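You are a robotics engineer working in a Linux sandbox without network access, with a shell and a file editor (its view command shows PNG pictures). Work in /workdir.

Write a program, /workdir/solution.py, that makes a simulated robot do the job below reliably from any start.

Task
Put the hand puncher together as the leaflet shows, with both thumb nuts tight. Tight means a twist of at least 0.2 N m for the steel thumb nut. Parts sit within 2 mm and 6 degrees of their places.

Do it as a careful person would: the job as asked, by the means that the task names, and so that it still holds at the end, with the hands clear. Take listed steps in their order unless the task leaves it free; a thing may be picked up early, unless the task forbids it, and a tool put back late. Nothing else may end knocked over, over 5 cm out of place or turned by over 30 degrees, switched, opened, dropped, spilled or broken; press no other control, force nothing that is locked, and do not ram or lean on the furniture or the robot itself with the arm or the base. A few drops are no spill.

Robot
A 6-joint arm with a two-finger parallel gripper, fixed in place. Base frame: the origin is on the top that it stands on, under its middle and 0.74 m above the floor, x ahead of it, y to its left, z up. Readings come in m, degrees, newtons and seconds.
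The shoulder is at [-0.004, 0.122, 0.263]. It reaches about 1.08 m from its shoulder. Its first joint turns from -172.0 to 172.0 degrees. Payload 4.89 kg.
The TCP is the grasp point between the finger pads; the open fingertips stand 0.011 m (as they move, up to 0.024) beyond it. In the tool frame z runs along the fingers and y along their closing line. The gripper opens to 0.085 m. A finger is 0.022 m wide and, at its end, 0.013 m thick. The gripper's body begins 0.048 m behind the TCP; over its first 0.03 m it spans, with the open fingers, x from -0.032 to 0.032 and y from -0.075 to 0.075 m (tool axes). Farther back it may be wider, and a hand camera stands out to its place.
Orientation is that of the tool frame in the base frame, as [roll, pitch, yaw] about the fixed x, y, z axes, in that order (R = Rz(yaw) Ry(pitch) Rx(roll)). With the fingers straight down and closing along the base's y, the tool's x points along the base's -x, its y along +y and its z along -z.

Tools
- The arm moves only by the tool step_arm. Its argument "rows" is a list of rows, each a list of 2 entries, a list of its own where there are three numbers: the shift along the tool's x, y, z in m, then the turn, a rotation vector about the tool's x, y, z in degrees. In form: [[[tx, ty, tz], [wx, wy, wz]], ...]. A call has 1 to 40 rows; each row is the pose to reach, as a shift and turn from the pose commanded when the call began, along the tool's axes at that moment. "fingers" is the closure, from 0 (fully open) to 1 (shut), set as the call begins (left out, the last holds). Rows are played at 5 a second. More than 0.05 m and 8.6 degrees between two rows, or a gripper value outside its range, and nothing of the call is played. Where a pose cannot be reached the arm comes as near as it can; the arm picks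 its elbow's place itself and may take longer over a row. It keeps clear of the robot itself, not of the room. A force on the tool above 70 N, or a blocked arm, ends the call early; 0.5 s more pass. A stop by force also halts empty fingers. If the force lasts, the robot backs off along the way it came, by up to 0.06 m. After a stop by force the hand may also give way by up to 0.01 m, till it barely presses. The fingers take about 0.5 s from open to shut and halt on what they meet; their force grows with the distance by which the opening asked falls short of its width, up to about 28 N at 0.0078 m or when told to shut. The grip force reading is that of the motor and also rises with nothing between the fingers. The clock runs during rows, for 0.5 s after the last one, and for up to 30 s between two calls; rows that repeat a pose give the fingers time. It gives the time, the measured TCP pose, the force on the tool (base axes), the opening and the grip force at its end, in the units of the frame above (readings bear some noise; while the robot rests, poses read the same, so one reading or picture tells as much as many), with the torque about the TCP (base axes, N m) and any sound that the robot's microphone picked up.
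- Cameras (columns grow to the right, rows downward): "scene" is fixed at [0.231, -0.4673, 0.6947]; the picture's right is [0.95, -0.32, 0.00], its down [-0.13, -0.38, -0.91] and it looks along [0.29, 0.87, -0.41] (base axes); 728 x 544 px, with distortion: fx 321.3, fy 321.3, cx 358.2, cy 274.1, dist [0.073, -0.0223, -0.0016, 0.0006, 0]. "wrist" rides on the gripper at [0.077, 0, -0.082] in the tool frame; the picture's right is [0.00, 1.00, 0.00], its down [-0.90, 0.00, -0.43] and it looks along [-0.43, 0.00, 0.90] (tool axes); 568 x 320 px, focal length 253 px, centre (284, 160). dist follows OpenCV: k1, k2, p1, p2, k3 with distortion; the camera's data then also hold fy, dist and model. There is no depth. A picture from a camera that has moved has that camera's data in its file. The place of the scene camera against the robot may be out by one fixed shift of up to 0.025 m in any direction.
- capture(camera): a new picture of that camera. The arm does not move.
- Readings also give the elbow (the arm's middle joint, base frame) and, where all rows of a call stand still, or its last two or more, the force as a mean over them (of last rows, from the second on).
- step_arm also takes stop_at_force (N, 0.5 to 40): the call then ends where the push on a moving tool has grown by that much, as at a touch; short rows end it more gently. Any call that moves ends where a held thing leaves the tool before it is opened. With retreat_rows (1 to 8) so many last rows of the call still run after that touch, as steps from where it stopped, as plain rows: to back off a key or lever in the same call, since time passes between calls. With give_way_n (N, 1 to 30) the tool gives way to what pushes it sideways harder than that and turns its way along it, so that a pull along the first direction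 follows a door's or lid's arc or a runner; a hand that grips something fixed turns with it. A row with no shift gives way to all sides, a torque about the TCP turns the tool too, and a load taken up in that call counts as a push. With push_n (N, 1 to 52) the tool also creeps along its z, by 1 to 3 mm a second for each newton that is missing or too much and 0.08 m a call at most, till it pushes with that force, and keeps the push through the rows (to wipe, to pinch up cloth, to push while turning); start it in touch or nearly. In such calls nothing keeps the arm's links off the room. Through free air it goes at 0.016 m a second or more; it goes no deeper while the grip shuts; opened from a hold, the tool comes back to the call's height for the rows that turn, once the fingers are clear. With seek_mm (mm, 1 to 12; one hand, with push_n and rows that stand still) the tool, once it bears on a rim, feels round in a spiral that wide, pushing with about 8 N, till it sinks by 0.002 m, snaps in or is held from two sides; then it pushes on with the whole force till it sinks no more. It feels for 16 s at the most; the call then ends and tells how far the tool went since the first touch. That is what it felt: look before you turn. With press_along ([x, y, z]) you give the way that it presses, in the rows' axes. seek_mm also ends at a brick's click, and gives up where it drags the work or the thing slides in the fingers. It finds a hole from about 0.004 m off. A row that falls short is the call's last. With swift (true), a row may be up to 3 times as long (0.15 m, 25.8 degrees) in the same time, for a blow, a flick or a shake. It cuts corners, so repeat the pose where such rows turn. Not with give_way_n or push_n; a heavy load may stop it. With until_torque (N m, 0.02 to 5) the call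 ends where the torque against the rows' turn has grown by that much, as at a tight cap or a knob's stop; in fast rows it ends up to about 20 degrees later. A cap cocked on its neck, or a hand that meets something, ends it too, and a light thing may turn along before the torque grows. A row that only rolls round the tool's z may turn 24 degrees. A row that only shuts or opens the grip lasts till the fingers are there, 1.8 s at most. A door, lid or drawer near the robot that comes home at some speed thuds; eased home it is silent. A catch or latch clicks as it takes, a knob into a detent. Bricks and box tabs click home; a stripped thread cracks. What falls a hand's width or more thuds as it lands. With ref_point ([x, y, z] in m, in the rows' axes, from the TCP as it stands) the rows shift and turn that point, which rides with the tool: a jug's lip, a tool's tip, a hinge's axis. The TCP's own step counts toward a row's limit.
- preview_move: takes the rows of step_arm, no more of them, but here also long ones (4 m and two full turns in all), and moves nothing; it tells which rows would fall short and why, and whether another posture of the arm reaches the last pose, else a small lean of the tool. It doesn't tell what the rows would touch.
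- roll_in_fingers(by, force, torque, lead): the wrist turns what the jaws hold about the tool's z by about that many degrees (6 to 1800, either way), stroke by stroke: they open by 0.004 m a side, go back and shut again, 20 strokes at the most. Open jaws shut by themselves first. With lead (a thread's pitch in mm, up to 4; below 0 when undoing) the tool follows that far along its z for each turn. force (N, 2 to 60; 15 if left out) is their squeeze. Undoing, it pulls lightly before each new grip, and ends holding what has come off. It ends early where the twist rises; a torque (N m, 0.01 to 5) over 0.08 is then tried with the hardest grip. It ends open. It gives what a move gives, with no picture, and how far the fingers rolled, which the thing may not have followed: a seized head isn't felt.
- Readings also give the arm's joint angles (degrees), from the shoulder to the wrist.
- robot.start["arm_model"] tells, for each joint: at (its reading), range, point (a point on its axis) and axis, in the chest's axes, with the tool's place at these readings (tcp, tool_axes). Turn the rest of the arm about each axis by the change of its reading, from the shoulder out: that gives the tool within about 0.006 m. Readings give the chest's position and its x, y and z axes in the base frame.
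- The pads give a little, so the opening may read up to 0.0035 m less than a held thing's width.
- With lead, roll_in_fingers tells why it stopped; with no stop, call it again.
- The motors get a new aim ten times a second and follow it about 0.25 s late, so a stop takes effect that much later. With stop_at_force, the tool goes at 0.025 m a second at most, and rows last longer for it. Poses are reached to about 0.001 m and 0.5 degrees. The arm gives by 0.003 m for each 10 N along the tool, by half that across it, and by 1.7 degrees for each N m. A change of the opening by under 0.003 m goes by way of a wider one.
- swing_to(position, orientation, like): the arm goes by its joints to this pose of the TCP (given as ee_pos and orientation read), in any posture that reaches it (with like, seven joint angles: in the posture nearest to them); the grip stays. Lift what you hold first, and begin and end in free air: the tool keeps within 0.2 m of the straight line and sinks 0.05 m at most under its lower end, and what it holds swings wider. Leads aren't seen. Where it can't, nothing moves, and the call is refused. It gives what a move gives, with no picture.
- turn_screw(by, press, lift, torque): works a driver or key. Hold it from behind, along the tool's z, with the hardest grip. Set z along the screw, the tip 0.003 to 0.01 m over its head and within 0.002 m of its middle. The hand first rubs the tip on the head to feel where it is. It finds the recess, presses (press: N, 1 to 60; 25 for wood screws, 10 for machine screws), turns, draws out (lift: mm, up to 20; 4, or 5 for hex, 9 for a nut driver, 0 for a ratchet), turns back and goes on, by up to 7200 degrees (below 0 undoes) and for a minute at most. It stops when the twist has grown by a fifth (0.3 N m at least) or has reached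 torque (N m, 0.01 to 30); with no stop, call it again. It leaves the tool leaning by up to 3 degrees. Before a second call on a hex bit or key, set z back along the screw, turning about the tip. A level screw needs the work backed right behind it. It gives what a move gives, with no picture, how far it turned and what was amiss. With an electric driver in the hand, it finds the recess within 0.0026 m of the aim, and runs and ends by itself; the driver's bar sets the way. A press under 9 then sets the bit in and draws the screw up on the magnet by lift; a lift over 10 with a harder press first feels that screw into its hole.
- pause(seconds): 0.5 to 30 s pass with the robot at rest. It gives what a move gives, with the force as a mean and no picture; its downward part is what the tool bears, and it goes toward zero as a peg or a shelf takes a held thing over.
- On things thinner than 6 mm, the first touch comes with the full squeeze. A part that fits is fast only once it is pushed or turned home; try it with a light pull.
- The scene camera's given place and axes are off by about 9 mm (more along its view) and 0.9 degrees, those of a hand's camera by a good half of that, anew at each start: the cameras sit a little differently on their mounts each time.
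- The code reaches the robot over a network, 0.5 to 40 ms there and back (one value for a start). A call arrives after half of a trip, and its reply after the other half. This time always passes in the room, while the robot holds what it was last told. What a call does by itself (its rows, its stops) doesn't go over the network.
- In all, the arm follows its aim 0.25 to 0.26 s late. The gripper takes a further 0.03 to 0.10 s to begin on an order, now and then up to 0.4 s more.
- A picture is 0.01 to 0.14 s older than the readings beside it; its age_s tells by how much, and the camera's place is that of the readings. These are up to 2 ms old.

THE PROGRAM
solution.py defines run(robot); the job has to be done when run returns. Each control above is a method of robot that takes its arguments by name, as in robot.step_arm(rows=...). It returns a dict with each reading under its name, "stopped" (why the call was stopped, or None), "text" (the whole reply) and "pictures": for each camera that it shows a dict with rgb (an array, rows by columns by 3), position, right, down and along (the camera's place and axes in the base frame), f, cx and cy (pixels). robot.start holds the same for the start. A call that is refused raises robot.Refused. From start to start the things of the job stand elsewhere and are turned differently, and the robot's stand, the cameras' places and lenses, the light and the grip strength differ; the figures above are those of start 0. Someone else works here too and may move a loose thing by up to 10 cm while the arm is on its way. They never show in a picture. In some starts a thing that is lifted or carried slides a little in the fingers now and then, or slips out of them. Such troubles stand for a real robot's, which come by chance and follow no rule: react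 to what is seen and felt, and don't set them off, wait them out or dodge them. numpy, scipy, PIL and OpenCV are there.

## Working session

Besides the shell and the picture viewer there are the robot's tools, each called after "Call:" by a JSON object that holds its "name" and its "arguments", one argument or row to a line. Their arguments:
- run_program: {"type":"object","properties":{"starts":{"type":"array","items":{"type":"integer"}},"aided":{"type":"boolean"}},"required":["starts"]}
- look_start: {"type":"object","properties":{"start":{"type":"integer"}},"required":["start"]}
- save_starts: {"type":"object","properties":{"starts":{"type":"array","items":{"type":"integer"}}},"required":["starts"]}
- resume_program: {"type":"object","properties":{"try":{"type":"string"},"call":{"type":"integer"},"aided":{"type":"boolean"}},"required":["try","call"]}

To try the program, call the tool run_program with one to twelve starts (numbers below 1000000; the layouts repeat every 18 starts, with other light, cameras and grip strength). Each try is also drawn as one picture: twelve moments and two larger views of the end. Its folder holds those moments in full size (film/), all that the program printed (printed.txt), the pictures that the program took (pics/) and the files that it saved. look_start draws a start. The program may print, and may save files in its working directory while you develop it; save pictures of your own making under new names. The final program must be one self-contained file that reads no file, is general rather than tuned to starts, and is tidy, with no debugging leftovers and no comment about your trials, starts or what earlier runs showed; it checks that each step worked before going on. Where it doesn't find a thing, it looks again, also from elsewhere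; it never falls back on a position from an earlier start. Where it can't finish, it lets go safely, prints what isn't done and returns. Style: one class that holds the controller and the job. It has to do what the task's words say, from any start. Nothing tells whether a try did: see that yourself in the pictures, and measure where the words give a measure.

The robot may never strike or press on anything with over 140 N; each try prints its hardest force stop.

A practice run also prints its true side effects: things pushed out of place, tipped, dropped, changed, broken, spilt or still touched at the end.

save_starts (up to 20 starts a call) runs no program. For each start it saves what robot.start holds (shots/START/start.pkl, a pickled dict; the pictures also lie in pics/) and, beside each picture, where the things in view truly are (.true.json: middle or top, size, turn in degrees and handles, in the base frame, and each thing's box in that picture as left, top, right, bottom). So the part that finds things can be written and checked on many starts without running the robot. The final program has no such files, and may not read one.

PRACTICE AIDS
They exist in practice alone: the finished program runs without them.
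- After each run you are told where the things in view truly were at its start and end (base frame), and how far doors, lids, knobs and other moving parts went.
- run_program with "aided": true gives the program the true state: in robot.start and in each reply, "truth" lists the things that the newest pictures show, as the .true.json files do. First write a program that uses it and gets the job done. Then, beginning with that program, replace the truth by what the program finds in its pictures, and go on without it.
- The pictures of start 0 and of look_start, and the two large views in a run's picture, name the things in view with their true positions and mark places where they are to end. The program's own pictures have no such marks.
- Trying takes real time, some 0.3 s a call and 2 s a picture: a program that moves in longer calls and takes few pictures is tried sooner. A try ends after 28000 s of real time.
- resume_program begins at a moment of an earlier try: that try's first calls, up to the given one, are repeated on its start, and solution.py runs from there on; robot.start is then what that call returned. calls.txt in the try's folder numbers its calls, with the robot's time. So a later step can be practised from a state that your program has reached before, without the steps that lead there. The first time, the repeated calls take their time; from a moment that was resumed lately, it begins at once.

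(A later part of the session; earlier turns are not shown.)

```bash
cd /workdir && cat src/40_planning.py; cat dev/tap.py dev/sum.py
```

```text
# ---------------------------------------------------------------- grasps and viewpoints

def empty_slots():
    """The parts' places in the base's frame in the leaflet's order, with how far each part travels down into its place."""
    slots = []
    for kind, xs, y, z, depth in (("die", (-34, 34), -15, 11.4, 6.5), ("strip", (0,), 12.5, 18, 36), ("bar", (0,), 3.6, 31, 23),
                                  ("nut", (-78, 78), 22, 45, 9), ("spring", (-34, 34), -15, 42, 3),
                                  ("pin", (-34, 34), -15, 31.8, 30.2)):
        for x in xs:
            slot = body(kind, np.eye(3), np.array([x, y, z]) * MM)
            slot.depth, slot.filled, slot.tight = depth * MM, False, False
            slots.append(slot)
    return slots


def covers(upper, lower):
    return ((lower.kind, upper.kind) in (("die", "bar"), ("strip", "bar"), ("bar", "nut"), ("spring", "pin"))
            and (lower.kind != "spring" or upper.p[0] == lower.p[0]))


def grip(width, y, z0, z1, lowest, steepest, offsets=(0,)):
    """Where the pads take a part (mm): on a line from z0 to z1, shifted along x by one of the offsets.

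    To fit the part, their tips stay above `lowest` and the tool within `steepest` degrees of its axis.
    """
    line = np.linspace([0, y, z0], [0, y, z1], 12)
    return Record(width=width * MM, line=line * MM, lowest=lowest * MM, steepest=steepest, offsets=np.array(offsets) * MM)


GRIPS = {"die": grip(22, 0, 1, 16, 8, 16), "spring": grip(19, 0, 1, 19, 6, 16), "nut": grip(26.8, 0, 4, 14, 2.5, 1),
         "pin": grip(27.5, 0, 32, 44, 28, 56), "bar": grip(58.2, 0, 1, 13, 2.5, 16, (0, -8, 8, -25, 25)),
         "strip": grip(22, 9.55, 1, 12, 2.5, 16, (0, -12, 12, -30, 30, -50, 50))}
EAR_GRIP = grip(41.2, 0, 1, 12, 2.5, 16, (-84, 84))  # on the broad ends of the strip
APPROACH = 0.045
RELEASE_GAP = 0.008
UPRIGHT, EITHER_END, LYING = (0,), (0, 180), (90, -90)
STANCES = {"die": (EITHER_END, LYING), "nut": (UPRIGHT, LYING, EITHER_END), "spring": (EITHER_END, LYING),
           "pin": (LYING, UPRIGHT), "strip": (EITHER_END,), "bar": (UPRIGHT,)}


def flipped(part):
    return centred(part.kind, part.R @ turn([0, 1, 0], 180), centre(part))


def width_askew(spec, skew):
    """The gap between the pads when they hold a long part that many degrees askew."""
    return spec.width / np.cos(np.radians(skew)) + 2 * PAD_HALF_WIDTH * np.tan(np.radians(skew))


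def closings(part, spec, freely):
    """The lines along which the fingers may close on a part, as (direction, width, price).

    Freely, a round part may also be taken by its ends, and a long one askew.
    """
    width, axis = spec.width, part.R[:, 2]
    if part.shape.round:
        level = unit(np.cross(UP, axis)) if tilt(part) % 179 > 1 else part.R[:, 0]
        lines = [(turn(axis, a) @ level, width, 0) for a in range(0, 180, 15)]
        lines += [(axis, part.shape.size[2], 3)] * freely
    else:
        lines = [(part.R[:, 1], width, 0)]
        for skew in (0, -12, 12, -24, 24) * freely:
            lines.append((turn(UP, skew) @ unit(part.R[:, 1] * FLAT), width_askew(spec, abs(skew)), 1 + 0.15 * abs(skew)))
    return [(side * y, width, price) for y, width, price in lines for side in (1, -1) if abs(y[2]) < 0.4]


def grasp_options(part, spec, steepest):
    """Ways to take a part with the tool at most `steepest` degrees off its axis, each with a cost."""
    variants = [part, flipped(part)] if part.kind in REVERSIBLE and tilt(part) > 70 else [part]
    for variant, (y, width, price) in product(variants, closings(part, spec, steepest > 90)):
        axis = variant.R[:, 2]
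        by_its_ends = abs(y @ axis) > 0.7
        toward = UP if by_its_ends else axis
        for z in Rotation.from_rotvec(np.outer(range(0, 360, 3), y), degrees=True).apply(unit(y * (y @ toward) - toward)):
            slant = angle(z, -axis)
            if z[2] > -0.48 or slant > steepest:
                continue
            cost = price + 0.025 * slant + 0.008 * angle(z, -UP) + 3 * abs(y[2])
            line = centre(part) + np.linspace(-6, 6, 12)[:, None] * MM * z if by_its_ends else spec.line @ variant.R.T + variant.p
            for offset in spec.offsets if steepest > 90 else spec.offsets[:3]:
                yield Record(part=variant, spec=spec, R=np.column_stack([np.cross(y, z), y, z]), width=width,
                             line=line + offset * variant.R[:, 0], cost=cost + 30 * abs(offset))


def pad_place(grasp, lowest, floor):
    """The fingertips' place that covers most of the grip line and stays high enough, and the share covered."""
    part, R = grasp.part, grasp.R
    shifts = grid(np.arange(-8, 9), [0], np.arange(-4, 14, 0.5)) * MM
    tips = grasp.line.mean(0) + shifts @ R.T
    high = (((tips - part.p) @ part.R[:, 2] - PAD_HALF_WIDTH * abs(R[:, 0] @ part.R[:, 2]) >= lowest - 1e-6)
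            & (tips[:, 2] - PAD_HALF_WIDTH * abs(R[2, 0]) >= floor))
    local = (grasp.line - tips[:, None]) @ R
    inside = np.minimum(PAD_HALF_WIDTH - 1.5 * MM - abs(local[..., 0]), -local[..., 2])
    cover = high * np.clip(inside / (4 * MM) + 0.5, 0, 1).mean(1)
    best = np.argmax(cover - abs(shifts) @ [12, 0, 3])
    return tips[best], cover[best]


def gripped(part, spec, pose, width):
    """A part in the tool frame, once the pads have centred it and squared it up as far as their gap tells."""
    held, y = relative(part, *pose), np.array([0.0, 1.0, 0.0])
    middle = spec.line.mean(0)
    if not part.shape.round:
        side, skews = y * np.sign(held.R[1, 1]), np.arange(5, 40)
        left = np.interp(width, width_askew(spec, skews), skews, left=0) / max(angle(held.R[:, 1], side), 5)
        square = tip_over(held.R[:, 1], side + min(left, 1) * (held.R[:, 1] - side))
    elif abs(held.R[1, 2]) > 0.7:
        square, middle = tip_over(held.R[:, 2], y * np.sign(held.R[1, 2])), part.shape.middle
    else:
        square = tip_over(held.R[:, 2], held.R[:, 2] * (1 - y))
    R = square @ held.R
    held = body(part.kind, R, (held.p + held.R @ middle) * (1 - y) - R @ middle)
    held.width = width
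    return held


def holding(held, goal):
    """The tool pose that puts the held part on the goal."""
    R = goal.R @ held.R.T
    return goal.p - R @ held.p, R


def tightness(pose, opening, things):
    """A cost for coming close to things beside the hand."""
    return 200 * max(0, 0.007 - clearance(shifted(pose, 0.006 * UP), opening, things))


def effort(start, end):
    """A cost for rolling the wrist far and for folding the arm up."""
    arm = posture(*end)
    return 0.002 * abs(arm.roll - posture(*start).roll) + 15 * max(0, 0.26 - arm.span)


def cheapest(options, surcharge):
    """The option with the least cost plus surcharge; a surcharge of None rules an option out."""
    best, least = None, np.inf
    for option in sorted(options, key=lambda o: o.cost):
        if option.cost >= least:
            break
        extra = surcharge(option)
        if extra is not None and option.cost + extra < least:
            best, least = option, option.cost + extra
    if best:
        best.cost = least
    return best


def plan_insertion(held, start, goal, things):
    """The tool's pose with the held part on its goal; round parts may turn on the spot."""
    opening = held.width + RELEASE_GAP
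    poses = [holding(held, body(goal.kind, turn(UP, yaw) @ goal.R, goal.p))
             for yaw in (range(0, 360, 20) if held.shape.round else [0])]

    def surcharge(option):
        if min(clearance(shifted(option.pose, rise * UP), opening, things) for rise in (0, 0.05)) > 0.3 * MM:
            return tightness(option.pose, opening, things)
    return cheapest([Record(pose=pose, cost=effort(start, pose)) for pose in poses if comfortable(pose)], surcharge)


def free_spots(table, near, things):
    """Places on bare cloth, the best first: roomy ones, well within reach and close to a point."""
    cells = table.cells[(norm(table.cells) > 0.38) & (norm(table.cells) < 0.9)]
    room = np.min([table.to_rim(cells)[0]] + [distance(cells + 0.012 * UP, thing) for thing in things], axis=0)
    costs = norm(cells - near) + 5 * np.maximum(0.09 - room, 0) + 10 * (room < 0.035)
    spots = []
    while len(spots) < 20 and costs.min() < 10:
        spots.append(cells[costs.argmin()])
        costs[norm(cells - spots[-1]) < 0.045] = np.inf
    return spots


def plan_set_down(held, start, slopes, spots, table, things):
    """A tool pose that puts the held part on one of the spots, its axis at about one of the slopes,
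    where it can be taken up again."""
    pitch = np.degrees(np.arctan2(held.R[0, 2], held.R[2, 2]))
    by_its_ends = abs(held.R[1, 2]) > 0.7
    points, room = hand_points(round((held.width + RELEASE_GAP) / MM))
    options = []
    for slope, slack in product(slopes, (0, -8, 8, -16, 16) if held.shape.round else (0,)):
        lean = slack if by_its_ends else wrap(180 + pitch - slope - slack)
        R = tool_axes(0, lean)
        part = carried(held, np.zeros(3), R)
        foot = centre(part) * FLAT + skin(part)[:, 2].min() * UP
        if abs(lean) < 60 and (points @ R[2] - room).min() > foot[2] + 0.3 * MM and (slopes == LYING or not by_its_ends):
            options += [Record(R=R, foot=foot, way=way, spot=spot, cost=0.06 * rank + 0.04 * abs(slack))
                        for rank, spot in enumerate(spots) for way in range(0, 360, 30)]

    def surcharge(option):
        spin = turn(UP, option.way)
        option.pose = option.spot - spin @ option.foot, spin @ option.R
        part = carried(held, *option.pose)
        poses = [(shifted(option.pose, 0.015 * UP), held)]
        if slopes == LYING:
            poses.append(((centre(part) + 0.02 * UP, tool_axes(heading(part.R[:, 2]), -50)), None))
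        if (all(comfortable(pose) for pose, _ in poses) and table.to_rim(skin(part) * FLAT)[0].min() > 0.01
                and all(clearance(pose, held.width + 0.014, things, load) > 0.008 for pose, load in poses)):
            one_grip_only = not held.shape.round and abs(posture(option.pose[0], tool_axes(option.way)).roll) % 150 < 30
            return 0.4 * sum(effort(start, pose) for pose, _ in poses) + one_grip_only
    return cheapest(options, surcharge)


def plan_rake(held, start, part, things):
    """A tool pose that sets an ear of the held strip behind a far part, and the stroke that draws the part within reach."""
    options = []
    for slew, end, height, radius in product(range(-40, 41, 10), (1, -1), (2, 6, 11), (FAR - 0.025, FAR - 0.005)):
        way = heading(part.p) + slew
        R = turn(UP, way + 90 - 90 * end)
        pose = holding(held, body("strip", R, centre(part) * FLAT - R @ (np.array([53 * end, -16, -height]) * MM)))
        stroke = ((radius - norm(centre(part))) / np.cos(np.radians(slew)) - 0.009) * along(way)
        options.append(Record(pose=pose, stroke=stroke, cost=0.01 * abs(slew) + 0.05 * height + 20 * (radius - FAR + 0.025)))

    def surcharge(option):
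        shifts = np.linspace(0 * UP, option.stroke, 4)
        if (comfortable(option.pose) and all(distance(centre(part) + shifts, thing).min() > 0.018 for thing in things)
                and all(clearance(shifted(option.pose, shift), held.width, things, held) > 1.5 * MM for shift in shifts)):
            return effort(start, option.pose)
    return cheapest(options, surcharge)


def plan_grasp(part, start, steepest, lowest, plan_release, things, failed=()):
    """The best grasp that can be reached, that is unlike the failed ones, and for which `plan_release` finds a way to let go."""
    floor = skin(part)[:, 2].min() + 1.5 * MM
    upright = body(part.kind, np.eye(3), np.zeros(3))
    best_cover = pad_place(Record(part=upright, R=tool_axes(0), line=GRIPS[part.kind].line), lowest, 1.5 * MM)[1]

    def surcharge(grasp):
        least = floor
        for rise in np.array([2, 3, 4, 5, 0]) * MM:
            tips, cover = pad_place(grasp, lowest, least)
            least = tips[2] - PAD_HALF_WIDTH * abs(grasp.R[2, 0]) + rise
            pose = grasp.pose = tips - finger_depth(grasp.width) * grasp.R[:, 2], grasp.R
            steps = [shifted(pose, -back * grasp.R[:, 2]) for back in np.linspace(0, APPROACH, 4)]
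            if cover < 0.33 or not comfortable(pose) or posture(*steps[-1]).room < 0.015:
                return None
            lifts = all(clearance(shifted(pose, up * UP), grasp.width, things) > 0.5 * MM for up in (0, 0.012, 0.025))
            for gap, price in ((0.014, 0), (0.008, 0.4)) if lifts else ():
                grasp.opening = min(grasp.width + gap, FULL_OPENING)
                if all(clearance(step, grasp.opening, things + [grasp.part]) > 0.5 * MM for step in steps):
                    release = plan_release(gripped(grasp.part, grasp.spec, pose, grasp.width), pose)
                    repeats = sum(norm(p - pose[0]) < 0.012 and norm(turn_vector(R.T @ pose[1])) < 20 for p, R in failed)
                    return release and (price + 3 * max(0, best_cover - cover) + effort(start, pose) + 1.5 * repeats
                                        + tightness(pose, grasp.opening, things) + 0.5 * release.cost)
    specs = [GRIPS[part.kind]] + [EAR_GRIP] * (part.kind == "strip" and steepest > 90)
    return cheapest([option for spec in specs for option in grasp_options(part, spec, steepest)], surcharge)


def plan_view(target, reach, start, things, earlier=(), facing=None):
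    """A tool pose from which the camera sees the target, from another side than in the earlier views."""
    rays = [unit([-0.3, side, 1]) for side in (0, -0.45, 0.45)] + [unit([-0.8, 0, 1])]
    facings = [facing] if facing is not None else heading(-start[1][:, 0] * FLAT) + np.arange(0, 360, 30)
    options = []
    for way, lean, ray, longer in product(facings, (0, -15, 15, -30, 30, -45), rays, (1, 1.25, 1.6)):
        R = tool_axes(way, lean)
        eye = target - R @ ray * reach * longer
        pose = eye - R @ CAMERA_PLACE, R
        alike = sum(max(0, 42 - angle(eye - target, view.p - target)) for view in earlier)
        cost = (0.004 * norm(turn_vector(start[1].T @ R)) + 0.004 * abs(lean) + norm(pose[0] - start[0]) + 0.4 * abs(ray[1])
                + 2 * (longer - 1) + 0.04 * alike + 0.03 * max(0, angle(eye - target, UP) - 30))
        options.append(Record(pose=pose, eye=eye, cost=cost))
    ring = circle(*target, 0.012, 8)[0]
    blockers = [thing for thing in things if distance(target, thing) > 0.004]

    def surcharge(option):
        if comfortable(option.pose) and clearance(option.pose, FULL_OPENING, things, floor=TALLEST_PART) > 0.014:
            return effort(start, option.pose) + 3 * hidden(ring, option.eye, blockers).mean()
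    return cheapest(options, surcharge)


# ================================================================ development wrapper
import pickle, time, traceback, builtins
np.set_printoptions(precision=2, suppress=True, linewidth=200)
NAMES={'hand punch base':'base','stop strip':'strip','guide bar':'bar','punch die':'die','rubber spring':'spring','punch pin':'pin','steel thumb nut':'nut','punch parts board':'board','leaflet':'leaflet'}
LOG=open('log.txt','w')
class Tap:
    def __init__(s,r): s.r=r; s.start=r.start; s.Refused=r.Refused; s.n=0; s.state=r.start; s.truth=[]; s.T=[]
    def __getattr__(s,name):
        def f(**kw):
            o=getattr(s.r,name)(**kw); s.n+=1
            if name=='capture':
                pickle.dump(dict(o,state={k:v for k,v in s.state.items() if k!='pictures'}),open('v%03d.pkl'%s.n,'wb'))
                s.truth=[t for t in o.get('truth',[]) if t['name'] in NAMES]
                s.T=[t for t in s.T if not any(u['name']==t['name'] and norm(np.array(u['centre'])-t['centre'])<.015 for u in s.truth)]+s.truth
            elif 'ee_pos' in o:
                s.state=o
                if name!='step_arm' or 'push_n' in kw or (o['stopped'] and 'stop_at_force' not in kw):
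                    log('   ',name,'seek' if 'push_n' in kw else '',str(o['stopped'])[:70],o.get('fingers rolled',''),np.array(o['ft_force']))
                snd=[l[:90] for l in o['text'].split('\n') if l.strip() and not l.startswith(('time_s','ee_pos','orient','ft_force','wrist_t','opening','grip_f','joint','elbow','chest','stopped','fingers rolled','mean','ft_','truth','the twist','strokes','the tool went','stops so far'))]
                if snd: log('    SOUND',snd)
            return o
        return f
def log(*x): builtins.print('#%d %.0fs'%(TAP.n,TAP.state['time_s']),*x,file=LOG,flush=True)
def print(*x): log('PRINT',*x); builtins.print(*x)
def versus(t,fresh=False):
    if t is None: return 'None'
    c=[u for u in (TAP.truth if fresh else TAP.T) if NAMES[u['name']]==t.kind]; s='%s%s t%.0f'%(t.kind,' %.2f'%t.score if hasattr(t,'score') else '',tilt(t))
    if not c: return s+' at %s'%(centre(t)*1000)
    u=min(c,key=lambda u:norm(np.array(u['centre'])-centre(t))); d=(centre(t)-u['centre'])*1000
    return '%s%s/%d d[%.1f %.1f %.1f]%s'%('!!' if norm(d)>5 or abs(tilt(t)-u['tilt'])>6 else '',s,u['tilt'],*d,'' if t.shape.round else ' y%.1f'%wrap(heading(t.R[:,0])-u['yaw']))
def hook(name,after):
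    old=getattr(Assembler,name)
    def new(self,*a,**k):
        t=time.process_time(); r=old(self,*a,**k)
        try: log(name,after(self,r,*a,**k),'cpu%.0f'%(time.process_time()-t))
        except Exception: log(name,traceback.format_exc())
        return r
    setattr(Assembler,name,new)
_support=support; LAST=[]
def support(g,v,o,**k):
    r=_support(g,v,o,**k); LAST[:]=[r,g]; return r
def snapshot(s,name):
    pickle.dump({k:([Record(**{a:b for a,b in vars(t).items() if a not in('views','shape','first_seen','terms')}) for t in v] if isinstance(v,list) else v) for k,v in vars(s).items() if k not in('robot','held','failed_grasps') and (k!='table' or name=='state')},open('%s%03d.pkl'%(name,TAP.n),'wb')); return ''
hook('overview',lambda s,r:', '.join(versus(t) for t in [s.base]+s.scenery[:2]))
hook('calibrate_camera',lambda s,r,v:'%s %s %s'%(s.mount_error[:3]*1000,np.degrees(s.mount_error[3:]),versus(s.base)))
hook('survey',lambda s,r,*a:snapshot(s,'state')+', '.join(versus(t) for t in s.scenery[:2]+s.loose))
hook('inspect',lambda s,r,p:snapshot(s,'state')+versus(r)+' r%.2f'%norm(r.p))
hook('choose_grasp',lambda s,r,*a:r[0] and 'direct %s lean %.0f slant %.0f open %.0f cost %.2f'%(r[1],angle(r[0].R[:,2],-UP),angle(r[0].R[:,2],-r[0].part.R[:,2]),r[0].opening*1000,r[0].cost))
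hook('pick',lambda s,r,p,g:'support %.2f open %.1f'%(LAST[0],s.opening*1000))
hook('see_held',lambda s,r,v:'%s %s model: %s open %.1f'%(departure(r,s.held)[:3]*1000,np.degrees(departure(r,s.held)[3:]),versus(carried(s.held,*s.pose),True),s.opening*1000))
hook('locate_base',lambda s,r,*a:'support %.2f %s'%(LAST[0],versus(s.base)))
hook('seated',lambda s,r,sl,v:'%s | support %.2f colour %.2f %s off %s'%(r and 'ok',LAST[0],colour_shares(LAST[1][0],clues(sl.kind,v,None,[]))[0],versus(LAST[1][0]),(LAST[1][0].p-s.in_place(sl).p)*1000))
hook('lower_into',lambda s,r,sl,e:'%s %s'%(r,(s.p-e[0])*1000))
hook('set_down',lambda s,r:'at %s tilt %.0f low %.1f'%(r.p*1000,tilt(r),skin(r)[:,2].min()*1000))
_feel=Assembler.feel
def feel(self,target,force,step):
    r=_feel(self,target,force,step)
    if force==6 and r>.0025: log('    blocked %.1f'%(r*1000),TAP.state['stopped'] and TAP.state['stopped'][:60],np.array(TAP.state['ft_force']))
    return r
Assembler.feel=feel
def run(robot):
    global TAP
    TAP=Tap(robot)
    try: Assembler(TAP).run()
    except Exception: log(traceback.format_exc()); raise
_route=route
def route(start,end,opening,things,held):
    r=_route(start,end,opening,things,held)
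    if held: log('    route',r and ' '.join('%.0f'%(1000*skin(carried(held,*q))[:,2].min()) for q in r[::3]))
    return r
import re,sys,glob,numpy as np,collections
S=collections.defaultdict(list)
for f in sorted(glob.glob(f'/workdir/runs/{sys.argv[1]}_start*/log.txt')):
    s=f.split('start')[1].split('/')[0]
    for l in open(f):
        l=l.strip(); n=l.split()[0] if l else ''
        if 'Traceback' in l or 'Error' in l: print(s,l[:150])
        if 'PRINT' in l and 'assembled' not in l or 'choose_grasp None' in l or 'SOUND' in l: print(s,l[:130])
        for step in ('survey','inspect','calibrate_camera'):
            if f' {step} ' in l:
                for m in re.finditer(r'(!!)?(\w+) ?([\d.]+)? t(\d+)/(\d+) d\[(.*?)\]',l):
                    e=np.linalg.norm(np.array(m[6].split(),float)); sc=float(m[3] or 1); S[step,m[2]].append((sc,e))
                    if m[2]!='leaflet' and (m[1] or e>2.5 or sc<.6) or e>10: print(s,n,step,m[0])
        m=re.search(r'seated (\w+) \| support ([\d.]+) colour ([\d.]+) (!!)?(\w+)',l)
        if m and (m[1]=='ok' and (m[4] or float(m[2])<.66 or float(m[3])<.35) or m[1]=='None' and (not m[4] or float(m[2])>.45 and float(m[3])>.1)): print(s,l[:140])
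        if 'lower_into False' in l: print(s,l[:100])
        m=re.search(r'pick support ([\d.]+)',l)
        if m and (float(m[1])<.45 or '!!' in l): print(s,l[:120])
        m=re.search(r'locate_base support ([\d.]+) .* d\[(.*?)\]',l)
        if m and (float(m[1])<.5 or np.linalg.norm(np.array(m[2].split(),float))>2): print(s,l[:120])
if len(sys.argv)>2:
    for k,v in sorted(S.items()): v=np.array(v); print(k,len(v),'score min %.2f med %.2f err med %.1f max %.1f'%(v[:,0].min(),np.median(v[:,0]),np.median(v[:,1]),v[:,1].max()))
```

Call:
{"name": "run_program", "arguments": {
  "starts": [104,105,106,107,108,109,110,111,112,113,114,115],
  "aided": true
}}

```text
start 104: the program ran to its end; ended at 1578 s after 637 calls; force stops 0; side effects: none; picture: runs/028_start104/film.png
truly, at the start (base frame, m): hand punch base middle [0.545, 0.132, 0.027], turned -155.0 degrees; stop strip middle [1.061, 0.194, 0.014], turned 166.0 degrees; guide bar middle [0.93, 0.039, 0.016], turned 180.0 degrees; punch die middle [0.717, 0.19, 0.011], turned -92.0 degrees; rubber spring middle [1.078, 0.03, 0.01], turned -34.0 degrees; punch pin middle [0.842, -0.029, 0.024], turned 173.0 degrees; punch die middle [0.763, -0.017, 0.009], turned -5.0 degrees; rubber spring middle [0.597, 0.014, 0.01], turned -158.0 degrees; punch pin middle [0.639, 0.015, 0.024], turned -92.0 degrees; steel thumb nut middle [0.891, 0.225, 0.009], turned -97.0 degrees; steel thumb nut middle [0.813, 0.173, 0.017], turned -55.0 degrees; plate cleaner cap middle [0.55, -0.37, 0.231], turned -165.0 degrees; plate cleaner flip lid middle [0.558, -0.399, 0.254], turned to 125.0 degrees (shut 0.0, open 140.0); plate cleaner bottle middle [0.55, -0.37, 0.119], turned -165.0 degrees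; large printing plate middle [0.276, -0.256, 0.0], turned -180.0 degrees; leaflet middle [0.781, -0.181, 0.133], turned -178.0 degrees
truly, at the end (base frame, m): hand punch base middle [0.545, 0.133, 0.027], turned -155.0 degrees; guide bar middle [0.546, 0.13, 0.038], turned -155.0 degrees; punch die middle [0.57, 0.161, 0.02], turned -41.0 degrees; rubber spring middle [0.508, 0.133, 0.052], turned -160.0 degrees; punch pin middle [0.507, 0.133, 0.056], turned 178.0 degrees; punch die middle [0.508, 0.133, 0.02], turned -116.0 degrees; rubber spring middle [0.57, 0.161, 0.052], turned -137.0 degrees; punch pin middle [0.57, 0.161, 0.056], turned -64.0 degrees; steel thumb nut middle [0.483, 0.081, 0.052], turned -17.0 degrees; steel thumb nut middle [0.625, 0.146, 0.052], turned -95.0 degrees
truly, parts that move: plate cleaner flip lid turns from 0 (shut) to 140 (open) degrees: 125 at the start, 125 to 125 on the way, 125 at the end
Setback: the die is no longer in the fingers.
Setback: the strip is no longer in the fingers.
Setback: the nut is no longer in the fingers.
Setback: the spring is no longer in the fingers.
The hand puncher is assembled and both nuts are tight.

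start 105: the program ran to its end; ended at 1122 s after 373 calls; force stops 0; side effects: none; picture: runs/028_start105/film.png
truly, at the start (base frame, m): hand punch base middle [0.616, 0.027, 0.027], turned -93.0 degrees; stop strip middle [1.091, 0.145, 0.012], turned -150.0 degrees; guide bar middle [0.93, -0.011, 0.016], turned 180.0 degrees; punch die middle [0.974, -0.095, 0.009], turned -154.0 degrees; rubber spring middle [0.703, 0.162, 0.01], turned -71.0 degrees; punch pin middle [0.926, 0.123, 0.033], turned 86.0 degrees; punch die middle [0.823, 0.046, 0.018], turned -1.0 degrees; rubber spring middle [0.7, 0.081, 0.01], turned -136.0 degrees; punch pin middle [0.525, 0.036, 0.024], turned 109.0 degrees; steel thumb nut middle [0.787, 0.18, 0.008], turned 20.0 degrees; steel thumb nut middle [0.701, 0.022, 0.008], turned -178.0 degrees
truly, at the end (base frame, m): hand punch base middle [0.613, 0.027, 0.027], turned -93.0 degrees; stop strip middle [0.625, 0.027, 0.024], turned -94.0 degrees; guide bar middle [0.616, 0.027, 0.038], turned -93.0 degrees; punch die middle [0.596, -0.005, 0.02], turned -146.0 degrees; rubber spring middle [0.596, -0.007, 0.052], turned -76.0 degrees; punch pin middle [0.595, -0.006, 0.056], turned 73.0 degrees; punch die middle [0.6, 0.062, 0.02], turned 6.0 degrees; rubber spring middle [0.599, 0.062, 0.052], turned -128.0 degrees; punch pin middle [0.599, 0.061, 0.056], turned 116.0 degrees; steel thumb nut middle [0.63, -0.052, 0.052], turned 32.0 degrees; steel thumb nut middle [0.639, 0.104, 0.052], turned 164.0 degrees
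truly, parts that move: plate cleaner flip lid turns from 0 (shut) to 140 (open) degrees: 125 at the start, 125 to 125 on the way, 125 at the end
The hand puncher is assembled and both nuts are tight.

start 106: the program ran to its end; ended at 1073 s after 357 calls; force stops 0; side effects: none; picture: runs/028_start106/film.png
truly, at the start (base frame, m): hand punch base middle [0.597, -0.198, 0.027], turned 24.0 degrees; stop strip middle [0.907, -0.499, 0.016], turned 136.0 degrees; guide bar middle [0.88, -0.625, 0.016], turned 165.0 degrees; punch die middle [0.8, -0.369, 0.018], turned 123.0 degrees; rubber spring middle [0.722, -0.242, 0.01], turned 177.0 degrees; punch pin middle [0.742, -0.446, 0.035], turned 136.0 degrees; punch die middle [0.782, -0.469, 0.018], turned -129.0 degrees; rubber spring middle [0.728, -0.551, 0.01], turned -48.0 degrees; punch pin middle [0.615, -0.465, 0.024], turned 42.0 degrees; steel thumb nut middle [0.853, -0.32, 0.017], turned -95.0 degrees; steel thumb nut middle [0.68, -0.407, 0.008], turned -179.0 degrees
truly, at the end (base frame, m): hand punch base middle [0.596, -0.197, 0.027], turned 24.0 degrees; stop strip middle [0.59, -0.185, 0.024], turned 24.0 degrees; guide bar middle [0.594, -0.193, 0.038], turned 24.0 degrees; punch die middle [0.571, -0.224, 0.02], turned 105.0 degrees; rubber spring middle [0.571, -0.224, 0.052], turned 162.0 degrees; punch pin middle [0.633, -0.196, 0.056], turned 139.0 degrees; punch die middle [0.634, -0.197, 0.02], turned -145.0 degrees; rubber spring middle [0.633, -0.196, 0.052], turned -22.0 degrees; punch pin middle [0.571, -0.224, 0.056], turned 66.0 degrees; steel thumb nut middle [0.659, -0.145, 0.052], turned -115.0 degrees; steel thumb nut middle [0.516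, -0.208, 0.052], turned 160.0 degrees
The hand puncher is assembled and both nuts are tight.

start 107: the program ran to its end; ended at 1078 s after 361 calls; force stops 0; side effects: none; picture: runs/028_start107/film.png
truly, at the start (base frame, m): hand punch base middle [0.501, 0.112, 0.027], turned 130.0 degrees; stop strip middle [1.074, 0.167, 0.013], turned 42.0 degrees; guide bar middle [0.93, 0.039, 0.016], turned 180.0 degrees; punch die middle [0.9, -0.033, 0.009], turned 97.0 degrees; rubber spring middle [0.799, 0.168, 0.019], turned -75.0 degrees; punch pin middle [0.958, -0.054, 0.024], turned 45.0 degrees; punch die middle [0.616, -0.067, 0.009], turned -123.0 degrees; rubber spring middle [0.819, 0.228, 0.01], turned 2.0 degrees; punch pin middle [0.742, 0.14, 0.033], turned -25.0 degrees; steel thumb nut middle [0.668, 0.0, 0.008], turned 132.0 degrees; steel thumb nut middle [0.665, 0.198, 0.008], turned -26.0 degrees
truly, at the end (base frame, m): hand punch base middle [0.498, 0.111, 0.027], turned 130.0 degrees; stop strip middle [0.488, 0.104, 0.024], turned 130.0 degrees; guide bar middle [0.496, 0.109, 0.038], turned 131.0 degrees; rubber spring middle [0.532, 0.095, 0.052], turned -84.0 degrees; punch pin middle [0.487, 0.146, 0.056], turned 55.0 degrees; rubber spring middle [0.488, 0.147, 0.052], turned -7.0 degrees; punch pin middle [0.532, 0.096, 0.056], turned -34.0 degrees; steel thumb nut middle [0.431, 0.157, 0.052], turned 117.0 degrees; steel thumb nut middle [0.532, 0.038, 0.052], turned -58.0 degrees
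truly, parts that move: plate cleaner flip lid turns from 0 (shut) to 140 (open) degrees: 125 at the start, 125 to 125 on the way, 125 at the end
The hand puncher is assembled and both nuts are tight.

start 108: the program ran to its end; ended at 1042 s after 365 calls; force stops 0; side effects: none; picture: runs/028_start108/film.png
truly, at the start (base frame, m): hand punch base middle [0.455, 0.092, 0.027], turned 171.0 degrees; stop strip middle [0.936, 0.106, 0.016], turned 177.0 degrees; guide bar middle [0.974, -0.001, 0.016], turned 162.0 degrees; punch die middle [0.801, -0.056, 0.009], turned -116.0 degrees; rubber spring middle [0.584, -0.001, 0.01], turned -10.0 degrees; punch pin middle [0.955, 0.212, 0.024], turned -128.0 degrees; punch die middle [1.091, 0.12, 0.009], turned -179.0 degrees; rubber spring middle [0.669, 0.118, 0.01], turned -77.0 degrees; punch pin middle [0.833, 0.208, 0.016], turned 176.0 degrees; steel thumb nut middle [0.692, -0.003, 0.008], turned 80.0 degrees; steel thumb nut middle [0.616, 0.134, 0.008], turned 78.0 degrees; plate cleaner cap middle [0.55, -0.37, 0.231], turned -165.0 degrees
truly, at the end (base frame, m): hand punch base middle [0.454, 0.091, 0.027], turned 170.0 degrees; stop strip middle [0.451, 0.079, 0.024], turned 170.0 degrees; guide bar middle [0.453, 0.088, 0.038], turned 170.0 degrees; punch die middle [0.49, 0.101, 0.02], turned -106.0 degrees; rubber spring middle [0.49, 0.1, 0.052], turned 3.0 degrees; punch pin middle [0.423, 0.112, 0.056], turned -138.0 degrees; punch die middle [0.423, 0.112, 0.02], turned -154.0 degrees; rubber spring middle [0.422, 0.112, 0.052], turned -86.0 degrees; punch pin middle [0.49, 0.099, 0.056], turned -165.0 degrees; steel thumb nut middle [0.373, 0.083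, 0.052], turned 53.0 degrees; steel thumb nut middle [0.527, 0.056, 0.052], turned -5.0 degrees
truly, parts that move: plate cleaner flip lid turns from 0 (shut) to 140 (open) degrees: 125 at the start, 125 to 125 on the way, 125 at the end
The hand puncher is assembled and both nuts are tight.

start 109: the program ran to its end; ended at 1062 s after 351 calls; force stops 0; side effects: none; picture: runs/028_start109/film.png
truly, at the start (base frame, m): hand punch base middle [0.49, 0.054, 0.027], turned 173.0 degrees; stop strip middle [0.997, 0.085, 0.015], turned -38.0 degrees; guide bar middle [0.934, -0.113, 0.014], turned 153.0 degrees; punch die middle [0.791, -0.079, 0.018], turned 62.0 degrees; rubber spring middle [0.78, -0.13, 0.01], turned 40.0 degrees; punch pin middle [0.527, -0.077, 0.024], turned 56.0 degrees; punch die middle [0.869, 0.126, 0.009], turned -144.0 degrees; rubber spring middle [0.612, -0.14, 0.01], turned 113.0 degrees; punch pin middle [0.65, -0.04, 0.014], turned -93.0 degrees; steel thumb nut middle [0.666, -0.105, 0.008], turned 69.0 degrees; steel thumb nut middle [0.793, 0.069, 0.017], turned -82.0 degrees; punch parts board middle [0.84, 0.01, 0.021], turned -180.0 degrees
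truly, at the end (base frame, m): hand punch base middle [0.489, 0.056, 0.027], turned 170.0 degrees; stop strip middle [0.486, 0.044, 0.024], turned 171.0 degrees; guide bar middle [0.488, 0.053, 0.038], turned 170.0 degrees; rubber spring middle [0.458, 0.077, 0.052], turned 49.0 degrees; punch pin middle [0.524, 0.065, 0.056], turned 67.0 degrees; rubber spring middle [0.524, 0.066, 0.052], turned 123.0 degrees; punch pin middle [0.458, 0.077, 0.056], turned -136.0 degrees; steel thumb nut middle [0.562, 0.022, 0.052], turned 55.0 degrees; steel thumb nut middle [0.408, 0.048, 0.052], turned -126.0 degrees
truly, parts that move: plate cleaner flip lid turns from 0 (shut) to 140 (open) degrees: 125 at the start, 125 to 125 on the way, 125 at the end
The hand puncher is assembled and both nuts are tight.

start 110: the program ran to its end; ended at 1049 s after 372 calls; force stops 0; side effects: none; picture: runs/028_start110/film.png
truly, at the start (base frame, m): hand punch base middle [0.541, -0.181, 0.027], turned -40.0 degrees; stop strip middle [0.902, -0.59, 0.014], turned 135.0 degrees; guide bar middle [0.756, -0.559, 0.016], turned 135.0 degrees; punch die middle [0.744, -0.627, 0.009], turned -57.0 degrees; rubber spring middle [0.601, -0.418, 0.01], turned 167.0 degrees; punch pin middle [0.556, -0.448, 0.024], turned 158.0 degrees; punch die middle [0.646, -0.318, 0.009], turned 143.0 degrees; rubber spring middle [0.825, -0.489, 0.019], turned -92.0 degrees; punch pin middle [0.924, -0.497, 0.033], turned 89.0 degrees; steel thumb nut middle [0.584, -0.334, 0.008], turned 81.0 degrees; steel thumb nut middle [0.696, -0.242, 0.008], turned -34.0 degrees; leaflet middle [0.529, -0.66, 0.133], turned 141.0 degrees; plate cleaner bottle middle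 [0.198, -0.58, 0.119], turned 150.0 degrees
truly, at the end (base frame, m): hand punch base middle [0.539, -0.181, 0.027], turned -40.0 degrees; stop strip middle [0.547, -0.171, 0.024], turned -40.0 degrees; guide bar middle [0.542, -0.178, 0.038], turned -40.0 degrees; rubber spring middle [0.503, -0.17, 0.052], turned -173.0 degrees; punch pin middle [0.504, -0.17, 0.056], turned 178.0 degrees; rubber spring middle [0.556, -0.214, 0.052], turned -93.0 degrees; punch pin middle [0.556, -0.214, 0.056], turned 88.0 degrees; steel thumb nut middle [0.493, -0.114, 0.052], turned 77.0 degrees; steel thumb nut middle [0.613, -0.214, 0.052], turned -57.0 degrees
The hand puncher is assembled and both nuts are tight.

start 111: the program ran to its end; ended at 1380 s after 523 calls; force stops 0; side effects: none; picture: runs/028_start111/film.png
truly, at the start (base frame, m): hand punch base middle [0.445, 0.005, 0.027], turned -162.0 degrees; stop strip middle [0.93, 0.017, 0.016], turned 180.0 degrees; guide bar middle [0.965, -0.087, 0.016], turned 175.0 degrees; punch die middle [0.928, 0.065, 0.018], turned -64.0 degrees; rubber spring middle [0.739, 0.126, 0.01], turned -54.0 degrees; punch pin middle [0.906, 0.127, 0.024], turned 117.0 degrees; punch die middle [1.113, 0.047, 0.009], turned -151.0 degrees; rubber spring middle [0.64, 0.124, 0.01], turned -109.0 degrees; punch pin middle [0.636, -0.094, 0.024], turned -41.0 degrees; steel thumb nut middle [0.642, -0.006, 0.008], turned 168.0 degrees; steel thumb nut middle [0.762, -0.144, 0.008], turned -23.0 degrees; plate cleaner cap middle [0.55, -0.47, 0.231], turned -165.0 degrees; plate cleaner flip lid middle [0.558, -0.499, 0.254], turned to 125.0 degrees (shut 0.0, open 140.0); plate cleaner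 bottle middle [0.55, -0.47, 0.119], turned -165.0 degrees; leaflet middle [0.875, -0.344, 0.133], turned 170.0 degrees; large printing plate middle [0.275, -0.357, 0.0], turned -180.0 degrees
truly, at the end (base frame, m): hand punch base middle [0.443, 0.007, 0.027], turned -162.0 degrees; guide bar middle [0.445, 0.004, 0.038], turned -162.0 degrees; punch die middle [0.471, 0.031, 0.02], turned -66.0 degrees; rubber spring middle [0.407, 0.01, 0.052], turned -70.0 degrees; punch pin middle [0.407, 0.01, 0.056], turned 96.0 degrees; punch die middle [0.407, 0.011, 0.02], turned 162.0 degrees; rubber spring middle [0.472, 0.031, 0.052], turned -130.0 degrees; punch pin middle [0.471, 0.031, 0.056], turned -23.0 degrees; steel thumb nut middle [0.524, 0.009, 0.052], turned 17.0 degrees; steel thumb nut middle [0.376, -0.038, 0.052], turned -51.0 degrees
truly, parts that move: plate cleaner flip lid turns from 0 (shut) to 140 (open) degrees: 125 at the start, 125 to 125 on the way, 125 at the end
Setback: the die is not between the fingers.
Setback: the die is not where it was.
The hand puncher is assembled and both nuts are tight.

start 112: the program ran to its end; ended at 1032 s after 352 calls; force stops 0; side effects: none; picture: runs/028_start112/film.png
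truly, at the start (base frame, m): hand punch base middle [0.493, 0.013, 0.027], turned -94.0 degrees; stop strip middle [0.88, 0.004, 0.016], turned 178.0 degrees; guide bar middle [0.985, -0.078, 0.016], turned 178.0 degrees; punch die middle [0.765, -0.208, 0.009], turned 43.0 degrees; rubber spring middle [0.797, -0.053, 0.019], turned 84.0 degrees; punch pin middle [0.792, 0.061, 0.033], turned 130.0 degrees; punch die middle [0.676, 0.121, 0.009], turned 46.0 degrees; rubber spring middle [1.027, 0.075, 0.01], turned -103.0 degrees; punch pin middle [0.65, -0.052, 0.024], turned 14.0 degrees; steel thumb nut middle [0.797, -0.149, 0.008], turned 170.0 degrees; steel thumb nut middle [0.623, -0.118, 0.008], turned -34.0 degrees
truly, at the end (base frame, m): hand punch base middle [0.491, 0.012, 0.027], turned -94.0 degrees; stop strip middle [0.502, 0.011, 0.025], turned -94.0 degrees; guide bar middle [0.493, 0.012, 0.038], turned -94.0 degrees; rubber spring middle [0.478, 0.047, 0.052], turned 85.0 degrees; punch pin middle [0.472, -0.021, 0.056], turned 116.0 degrees; rubber spring middle [0.473, -0.021, 0.052], turned -155.0 degrees; punch pin middle [0.478, 0.047, 0.056], turned 19.0 degrees; steel thumb nut middle [0.506, -0.067, 0.052], turned 131.0 degrees; steel thumb nut middle [0.518, 0.089, 0.052], turned -23.0 degrees; plate cleaner cap middle [0.5, -0.47, 0.231], turned -165.0 degrees; plate cleaner flip lid middle [0.508, -0.499, 0.254], turned to 125.0 degrees (shut 0.0, open 140.0)
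truly, parts that move: plate cleaner flip lid turns from 0 (shut) to 140 (open) degrees: 125 at the start, 125 to 125 on the way, 125 at the end
The hand puncher is assembled and both nuts are tight.

start 113: the program ran to its end; ended at 1005 s after 358 calls; force stops 0; side effects: none; picture: runs/028_start113/film.png
truly, at the start (base frame, m): hand punch base middle [0.546, 0.025, 0.027], turned -90.0 degrees; stop strip middle [1.054, 0.066, 0.012], turned -173.0 degrees; guide bar middle [0.929, -0.125, 0.012], turned -9.0 degrees; punch die middle [0.804, -0.114, 0.009], turned 95.0 degrees; rubber spring middle [0.866, 0.051, 0.019], turned 155.0 degrees; punch pin middle [0.776, -0.04, 0.033], turned -70.0 degrees; punch die middle [0.971, 0.008, 0.018], turned 83.0 degrees; rubber spring middle [0.836, -0.021, 0.019], turned 111.0 degrees; punch pin middle [0.639, -0.077, 0.024], turned 161.0 degrees; steel thumb nut middle [0.793, 0.052, 0.017], turned 72.0 degrees; steel thumb nut middle [0.911, -0.031, 0.017], turned 111.0 degrees
truly, at the end (base frame, m): hand punch base middle [0.543, 0.025, 0.027], turned -90.0 degrees; stop strip middle [0.556, 0.026, 0.024], turned -89.0 degrees; guide bar middle [0.547, 0.025, 0.038], turned -90.0 degrees; rubber spring middle [0.529, -0.009, 0.052], turned 145.0 degrees; punch pin middle [0.529, -0.009, 0.056], turned -80.0 degrees; rubber spring middle [0.528, 0.058, 0.052], turned 123.0 degrees; punch pin middle [0.528, 0.058, 0.056], turned 172.0 degrees; steel thumb nut middle [0.565, 0.103, 0.052], turned 56.0 degrees; steel thumb nut middle [0.566, -0.053, 0.052], turned 73.0 degrees
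truly, parts that move: plate cleaner flip lid turns from 0 (shut) to 140 (open) degrees: 125 at the start, 125 to 125 on the way, 125 at the end
The hand puncher is assembled and both nuts are tight.

start 114: the program ran to its end; ended at 1193 s after 436 calls; force stops 0; side effects: none; picture: runs/028_start114/film.png
truly, at the start (base frame, m): hand punch base middle [0.486, -0.025, 0.027], turned 122.0 degrees; stop strip middle [0.953, 0.035, 0.016], turned -178.0 degrees; guide bar middle [0.955, -0.043, 0.016], turned -178.0 degrees; punch die middle [0.908, -0.14, 0.009], turned -157.0 degrees; rubber spring middle [0.724, 0.054, 0.01], turned -43.0 degrees; punch pin middle [0.7, 0.105, 0.024], turned 149.0 degrees; punch die middle [1.101, 0.108, 0.009], turned -56.0 degrees; rubber spring middle [0.61, 0.088, 0.01], turned -105.0 degrees; punch pin middle [0.768, -0.117, 0.024], turned -179.0 degrees; steel thumb nut middle [0.642, 0.041, 0.008], turned -143.0 degrees; steel thumb nut middle [0.853, -0.154, 0.008], turned -90.0 degrees
truly, at the end (base frame, m): hand punch base middle [0.483, -0.026, 0.027], turned 121.0 degrees; stop strip middle [0.472, -0.032, 0.024], turned 121.0 degrees; guide bar middle [0.481, -0.028, 0.038], turned 121.0 degrees; rubber spring middle [0.479, 0.01, 0.052], turned -62.0 degrees; punch pin middle [0.514, -0.048, 0.056], turned -41.0 degrees; rubber spring middle [0.513, -0.048, 0.052], turned -127.0 degrees; punch pin middle [0.479, 0.01, 0.056], turned -178.0 degrees; steel thumb nut middle [0.504, -0.104, 0.052], turned 147.0 degrees; steel thumb nut middle [0.424, 0.03, 0.052], turned 165.0 degrees
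truly, parts that move: plate cleaner flip lid turns from 0 (shut) to 140 (open) degrees: 125 at the start, 125 to 125 on the way, 125 at the end
Setback: the pin is not where it was.
The hand puncher is assembled and both nuts are tight.

start 115: the program ran to its end; ended at 1079 s after 374 calls; force stops 0; side effects: none; picture: runs/028_start115/film.png
truly, at the start (base frame, m): hand punch base middle [0.484, 0.069, 0.027], turned 16.0 degrees; stop strip middle [0.986, -0.139, 0.007], turned -178.0 degrees; guide bar middle [0.936, -0.038, 0.016], turned 176.0 degrees; punch die middle [0.742, 0.058, 0.012], turned -110.0 degrees; rubber spring middle [0.912, 0.034, 0.019], turned -71.0 degrees; punch pin middle [0.662, -0.028, 0.024], turned -137.0 degrees; punch die middle [1.113, 0.06, 0.009], turned -83.0 degrees; rubber spring middle [0.591, -0.144, 0.01], turned 102.0 degrees; punch pin middle [0.54, -0.05, 0.024], turned -72.0 degrees; steel thumb nut middle [0.719, -0.044, 0.008], turned -156.0 degrees; steel thumb nut middle [0.834, -0.127, 0.008], turned 2.0 degrees
truly, at the end (base frame, m): hand punch base middle [0.483, 0.07, 0.027], turned 17.0 degrees; stop strip middle [0.479, 0.082, 0.024], turned 17.0 degrees; guide bar middle [0.481, 0.072, 0.038], turned 16.0 degrees; punch die middle [0.454, 0.045, 0.02], turned -126.0 degrees; rubber spring middle [0.518, 0.065, 0.052], turned -70.0 degrees; punch pin middle [0.519, 0.065, 0.056], turned -120.0 degrees; punch die middle [0.52, 0.065, 0.02], turned -72.0 degrees; rubber spring middle [0.454, 0.045, 0.052], turned 119.0 degrees; punch pin middle [0.454, 0.045, 0.056], turned -58.0 degrees; steel thumb nut middle [0.402, 0.068, 0.052], turned 178.0 degrees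; steel thumb nut middle [0.551, 0.113, 0.052], turned -45.0 degrees
truly, parts that move: plate cleaner flip lid turns from 0 (shut) to 140 (open) degrees: 125 at the start, 125 to 125 on the way, 125 at the end
The hand puncher is assembled and both nuts are tight.
```

```bash
cd /workdir && python3 dev/sum.py 028 1; cp solution.py dev/sol_028.py; mkdir -p dev/src_028 && cp src/* dev/src_028/
```

```text
104 #29 survey !!nut 0.71 t0/19 d[1.2 3.1 -1.6]
104 #29 survey !!die 0.68 t80/90 d[1.9 -0.0 -1.0]
104 #86 185s PRINT Setback: the die is no longer in the fingers.
104 #127 survey !!nut 0.76 t0/19 d[0.8 2.6 -1.6]
104 #148 inspect !!die 0.80 t0/180 d[0.6 -0.1 -0.5]
104 #171 352s seated ok | support 0.85 colour 0.80 !!die t0/180 d[0.4 0.2 -1.3] off [-0.05  0.01 -1.2 ] cpu0
104 #187 385s PRINT Setback: the strip is no longer in the fingers.
104 #204 412s seated ok | support 0.88 colour 0.45 !!die t2/180 d[0.3 0.7 -0.5] off [-0.21  0.28 -0.4 ] cpu0
104 #232 survey !!nut 0.75 t0/19 d[0.8 2.9 -1.6]
104 #319 776s seated ok | support 0.65 colour 0.94 nut t1/0 d[0.0 -0.5 -0.9] off [-0.28 -0.4  -1.25] cpu0
104 #332 808s PRINT Setback: the nut is no longer in the fingers.
104 #373 survey !!nut 0.81 t0/180 d[1.1 0.2 -0.7]
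104 #505 1341s PRINT Setback: the spring is no longer in the fingers.
105 #28 survey strip 0.81 t4/3 d[-1.9 0.3 1.8]
106 #31 survey !!nut 0.74 t13/0 d[0.1 1.5 2.6]
106 #126 278s pick support 0.29 open 61.5 cpu0
107 #30 survey strip 0.83 t6/4 d[-1.3 -0.4 3.2]
109 #28 survey nut 0.71 t0/0 d[2.4 -2.0 -0.6]
111 #30 survey nut 0.77 t0/0 d[0.4 -2.4 -0.6]
111 #66 138s PRINT Setback: the die is not between the fingers.
111 #117 246s choose_grasp None cpu1
111 #123 inspect !!strip 0.70 t0/0 d[-0.3 -19.2 -0.5]
111 #144 324s PRINT Setback: the die is not where it was.
111 #208 444s choose_grasp None cpu1
112 #28 survey nut 0.71 t0/0 d[1.1 -2.7 -0.6]
114 #300 938s PRINT Setback: the pin is not where it was.
115 #30 survey !!die 0.83 t25/34 d[-1.9 0.7 3.0]
('calibrate_camera', 'base') 12 score min 1.00 med 1.00 err med 0.6 max 0.7
('inspect', 'bar') 14 score min 0.75 med 0.81 err med 0.6 max 1.5
('inspect', 'die') 36 score min 0.63 med 0.83 err med 0.8 max 1.3
('inspect', 'nut') 28 score min 0.66 med 0.73 err med 0.9 max 2.2
('inspect', 'pin') 26 score min 0.60 med 0.76 err med 0.7 max 1.4
('inspect', 'spring') 25 score min 0.82 med 0.90 err med 0.5 max 0.9
('inspect', 'strip') 19 score min 0.70 med 0.89 err med 0.7 max 19.2
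('survey', 'bar') 16 score min 0.78 med 0.81 err med 0.9 max 2.1
('survey', 'board') 19 score min 0.72 med 0.77 err med 0.8 max 1.1
('survey', 'die') 27 score min 0.67 med 0.75 err med 1.1 max 3.6
('survey', 'leaflet') 19 score min 0.70 med 0.83 err med 2.9 max 5.9
('survey', 'nut') 33 score min 0.66 med 0.72 err med 1.3 max 3.7
('survey', 'pin') 38 score min 0.64 med 0.73 err med 0.8 max 2.0
('survey', 'spring') 35 score min 0.74 med 0.85 err med 0.4 max 1.8
('survey', 'strip') 16 score min 0.81 med 0.88 err med 0.9 max 3.5
```

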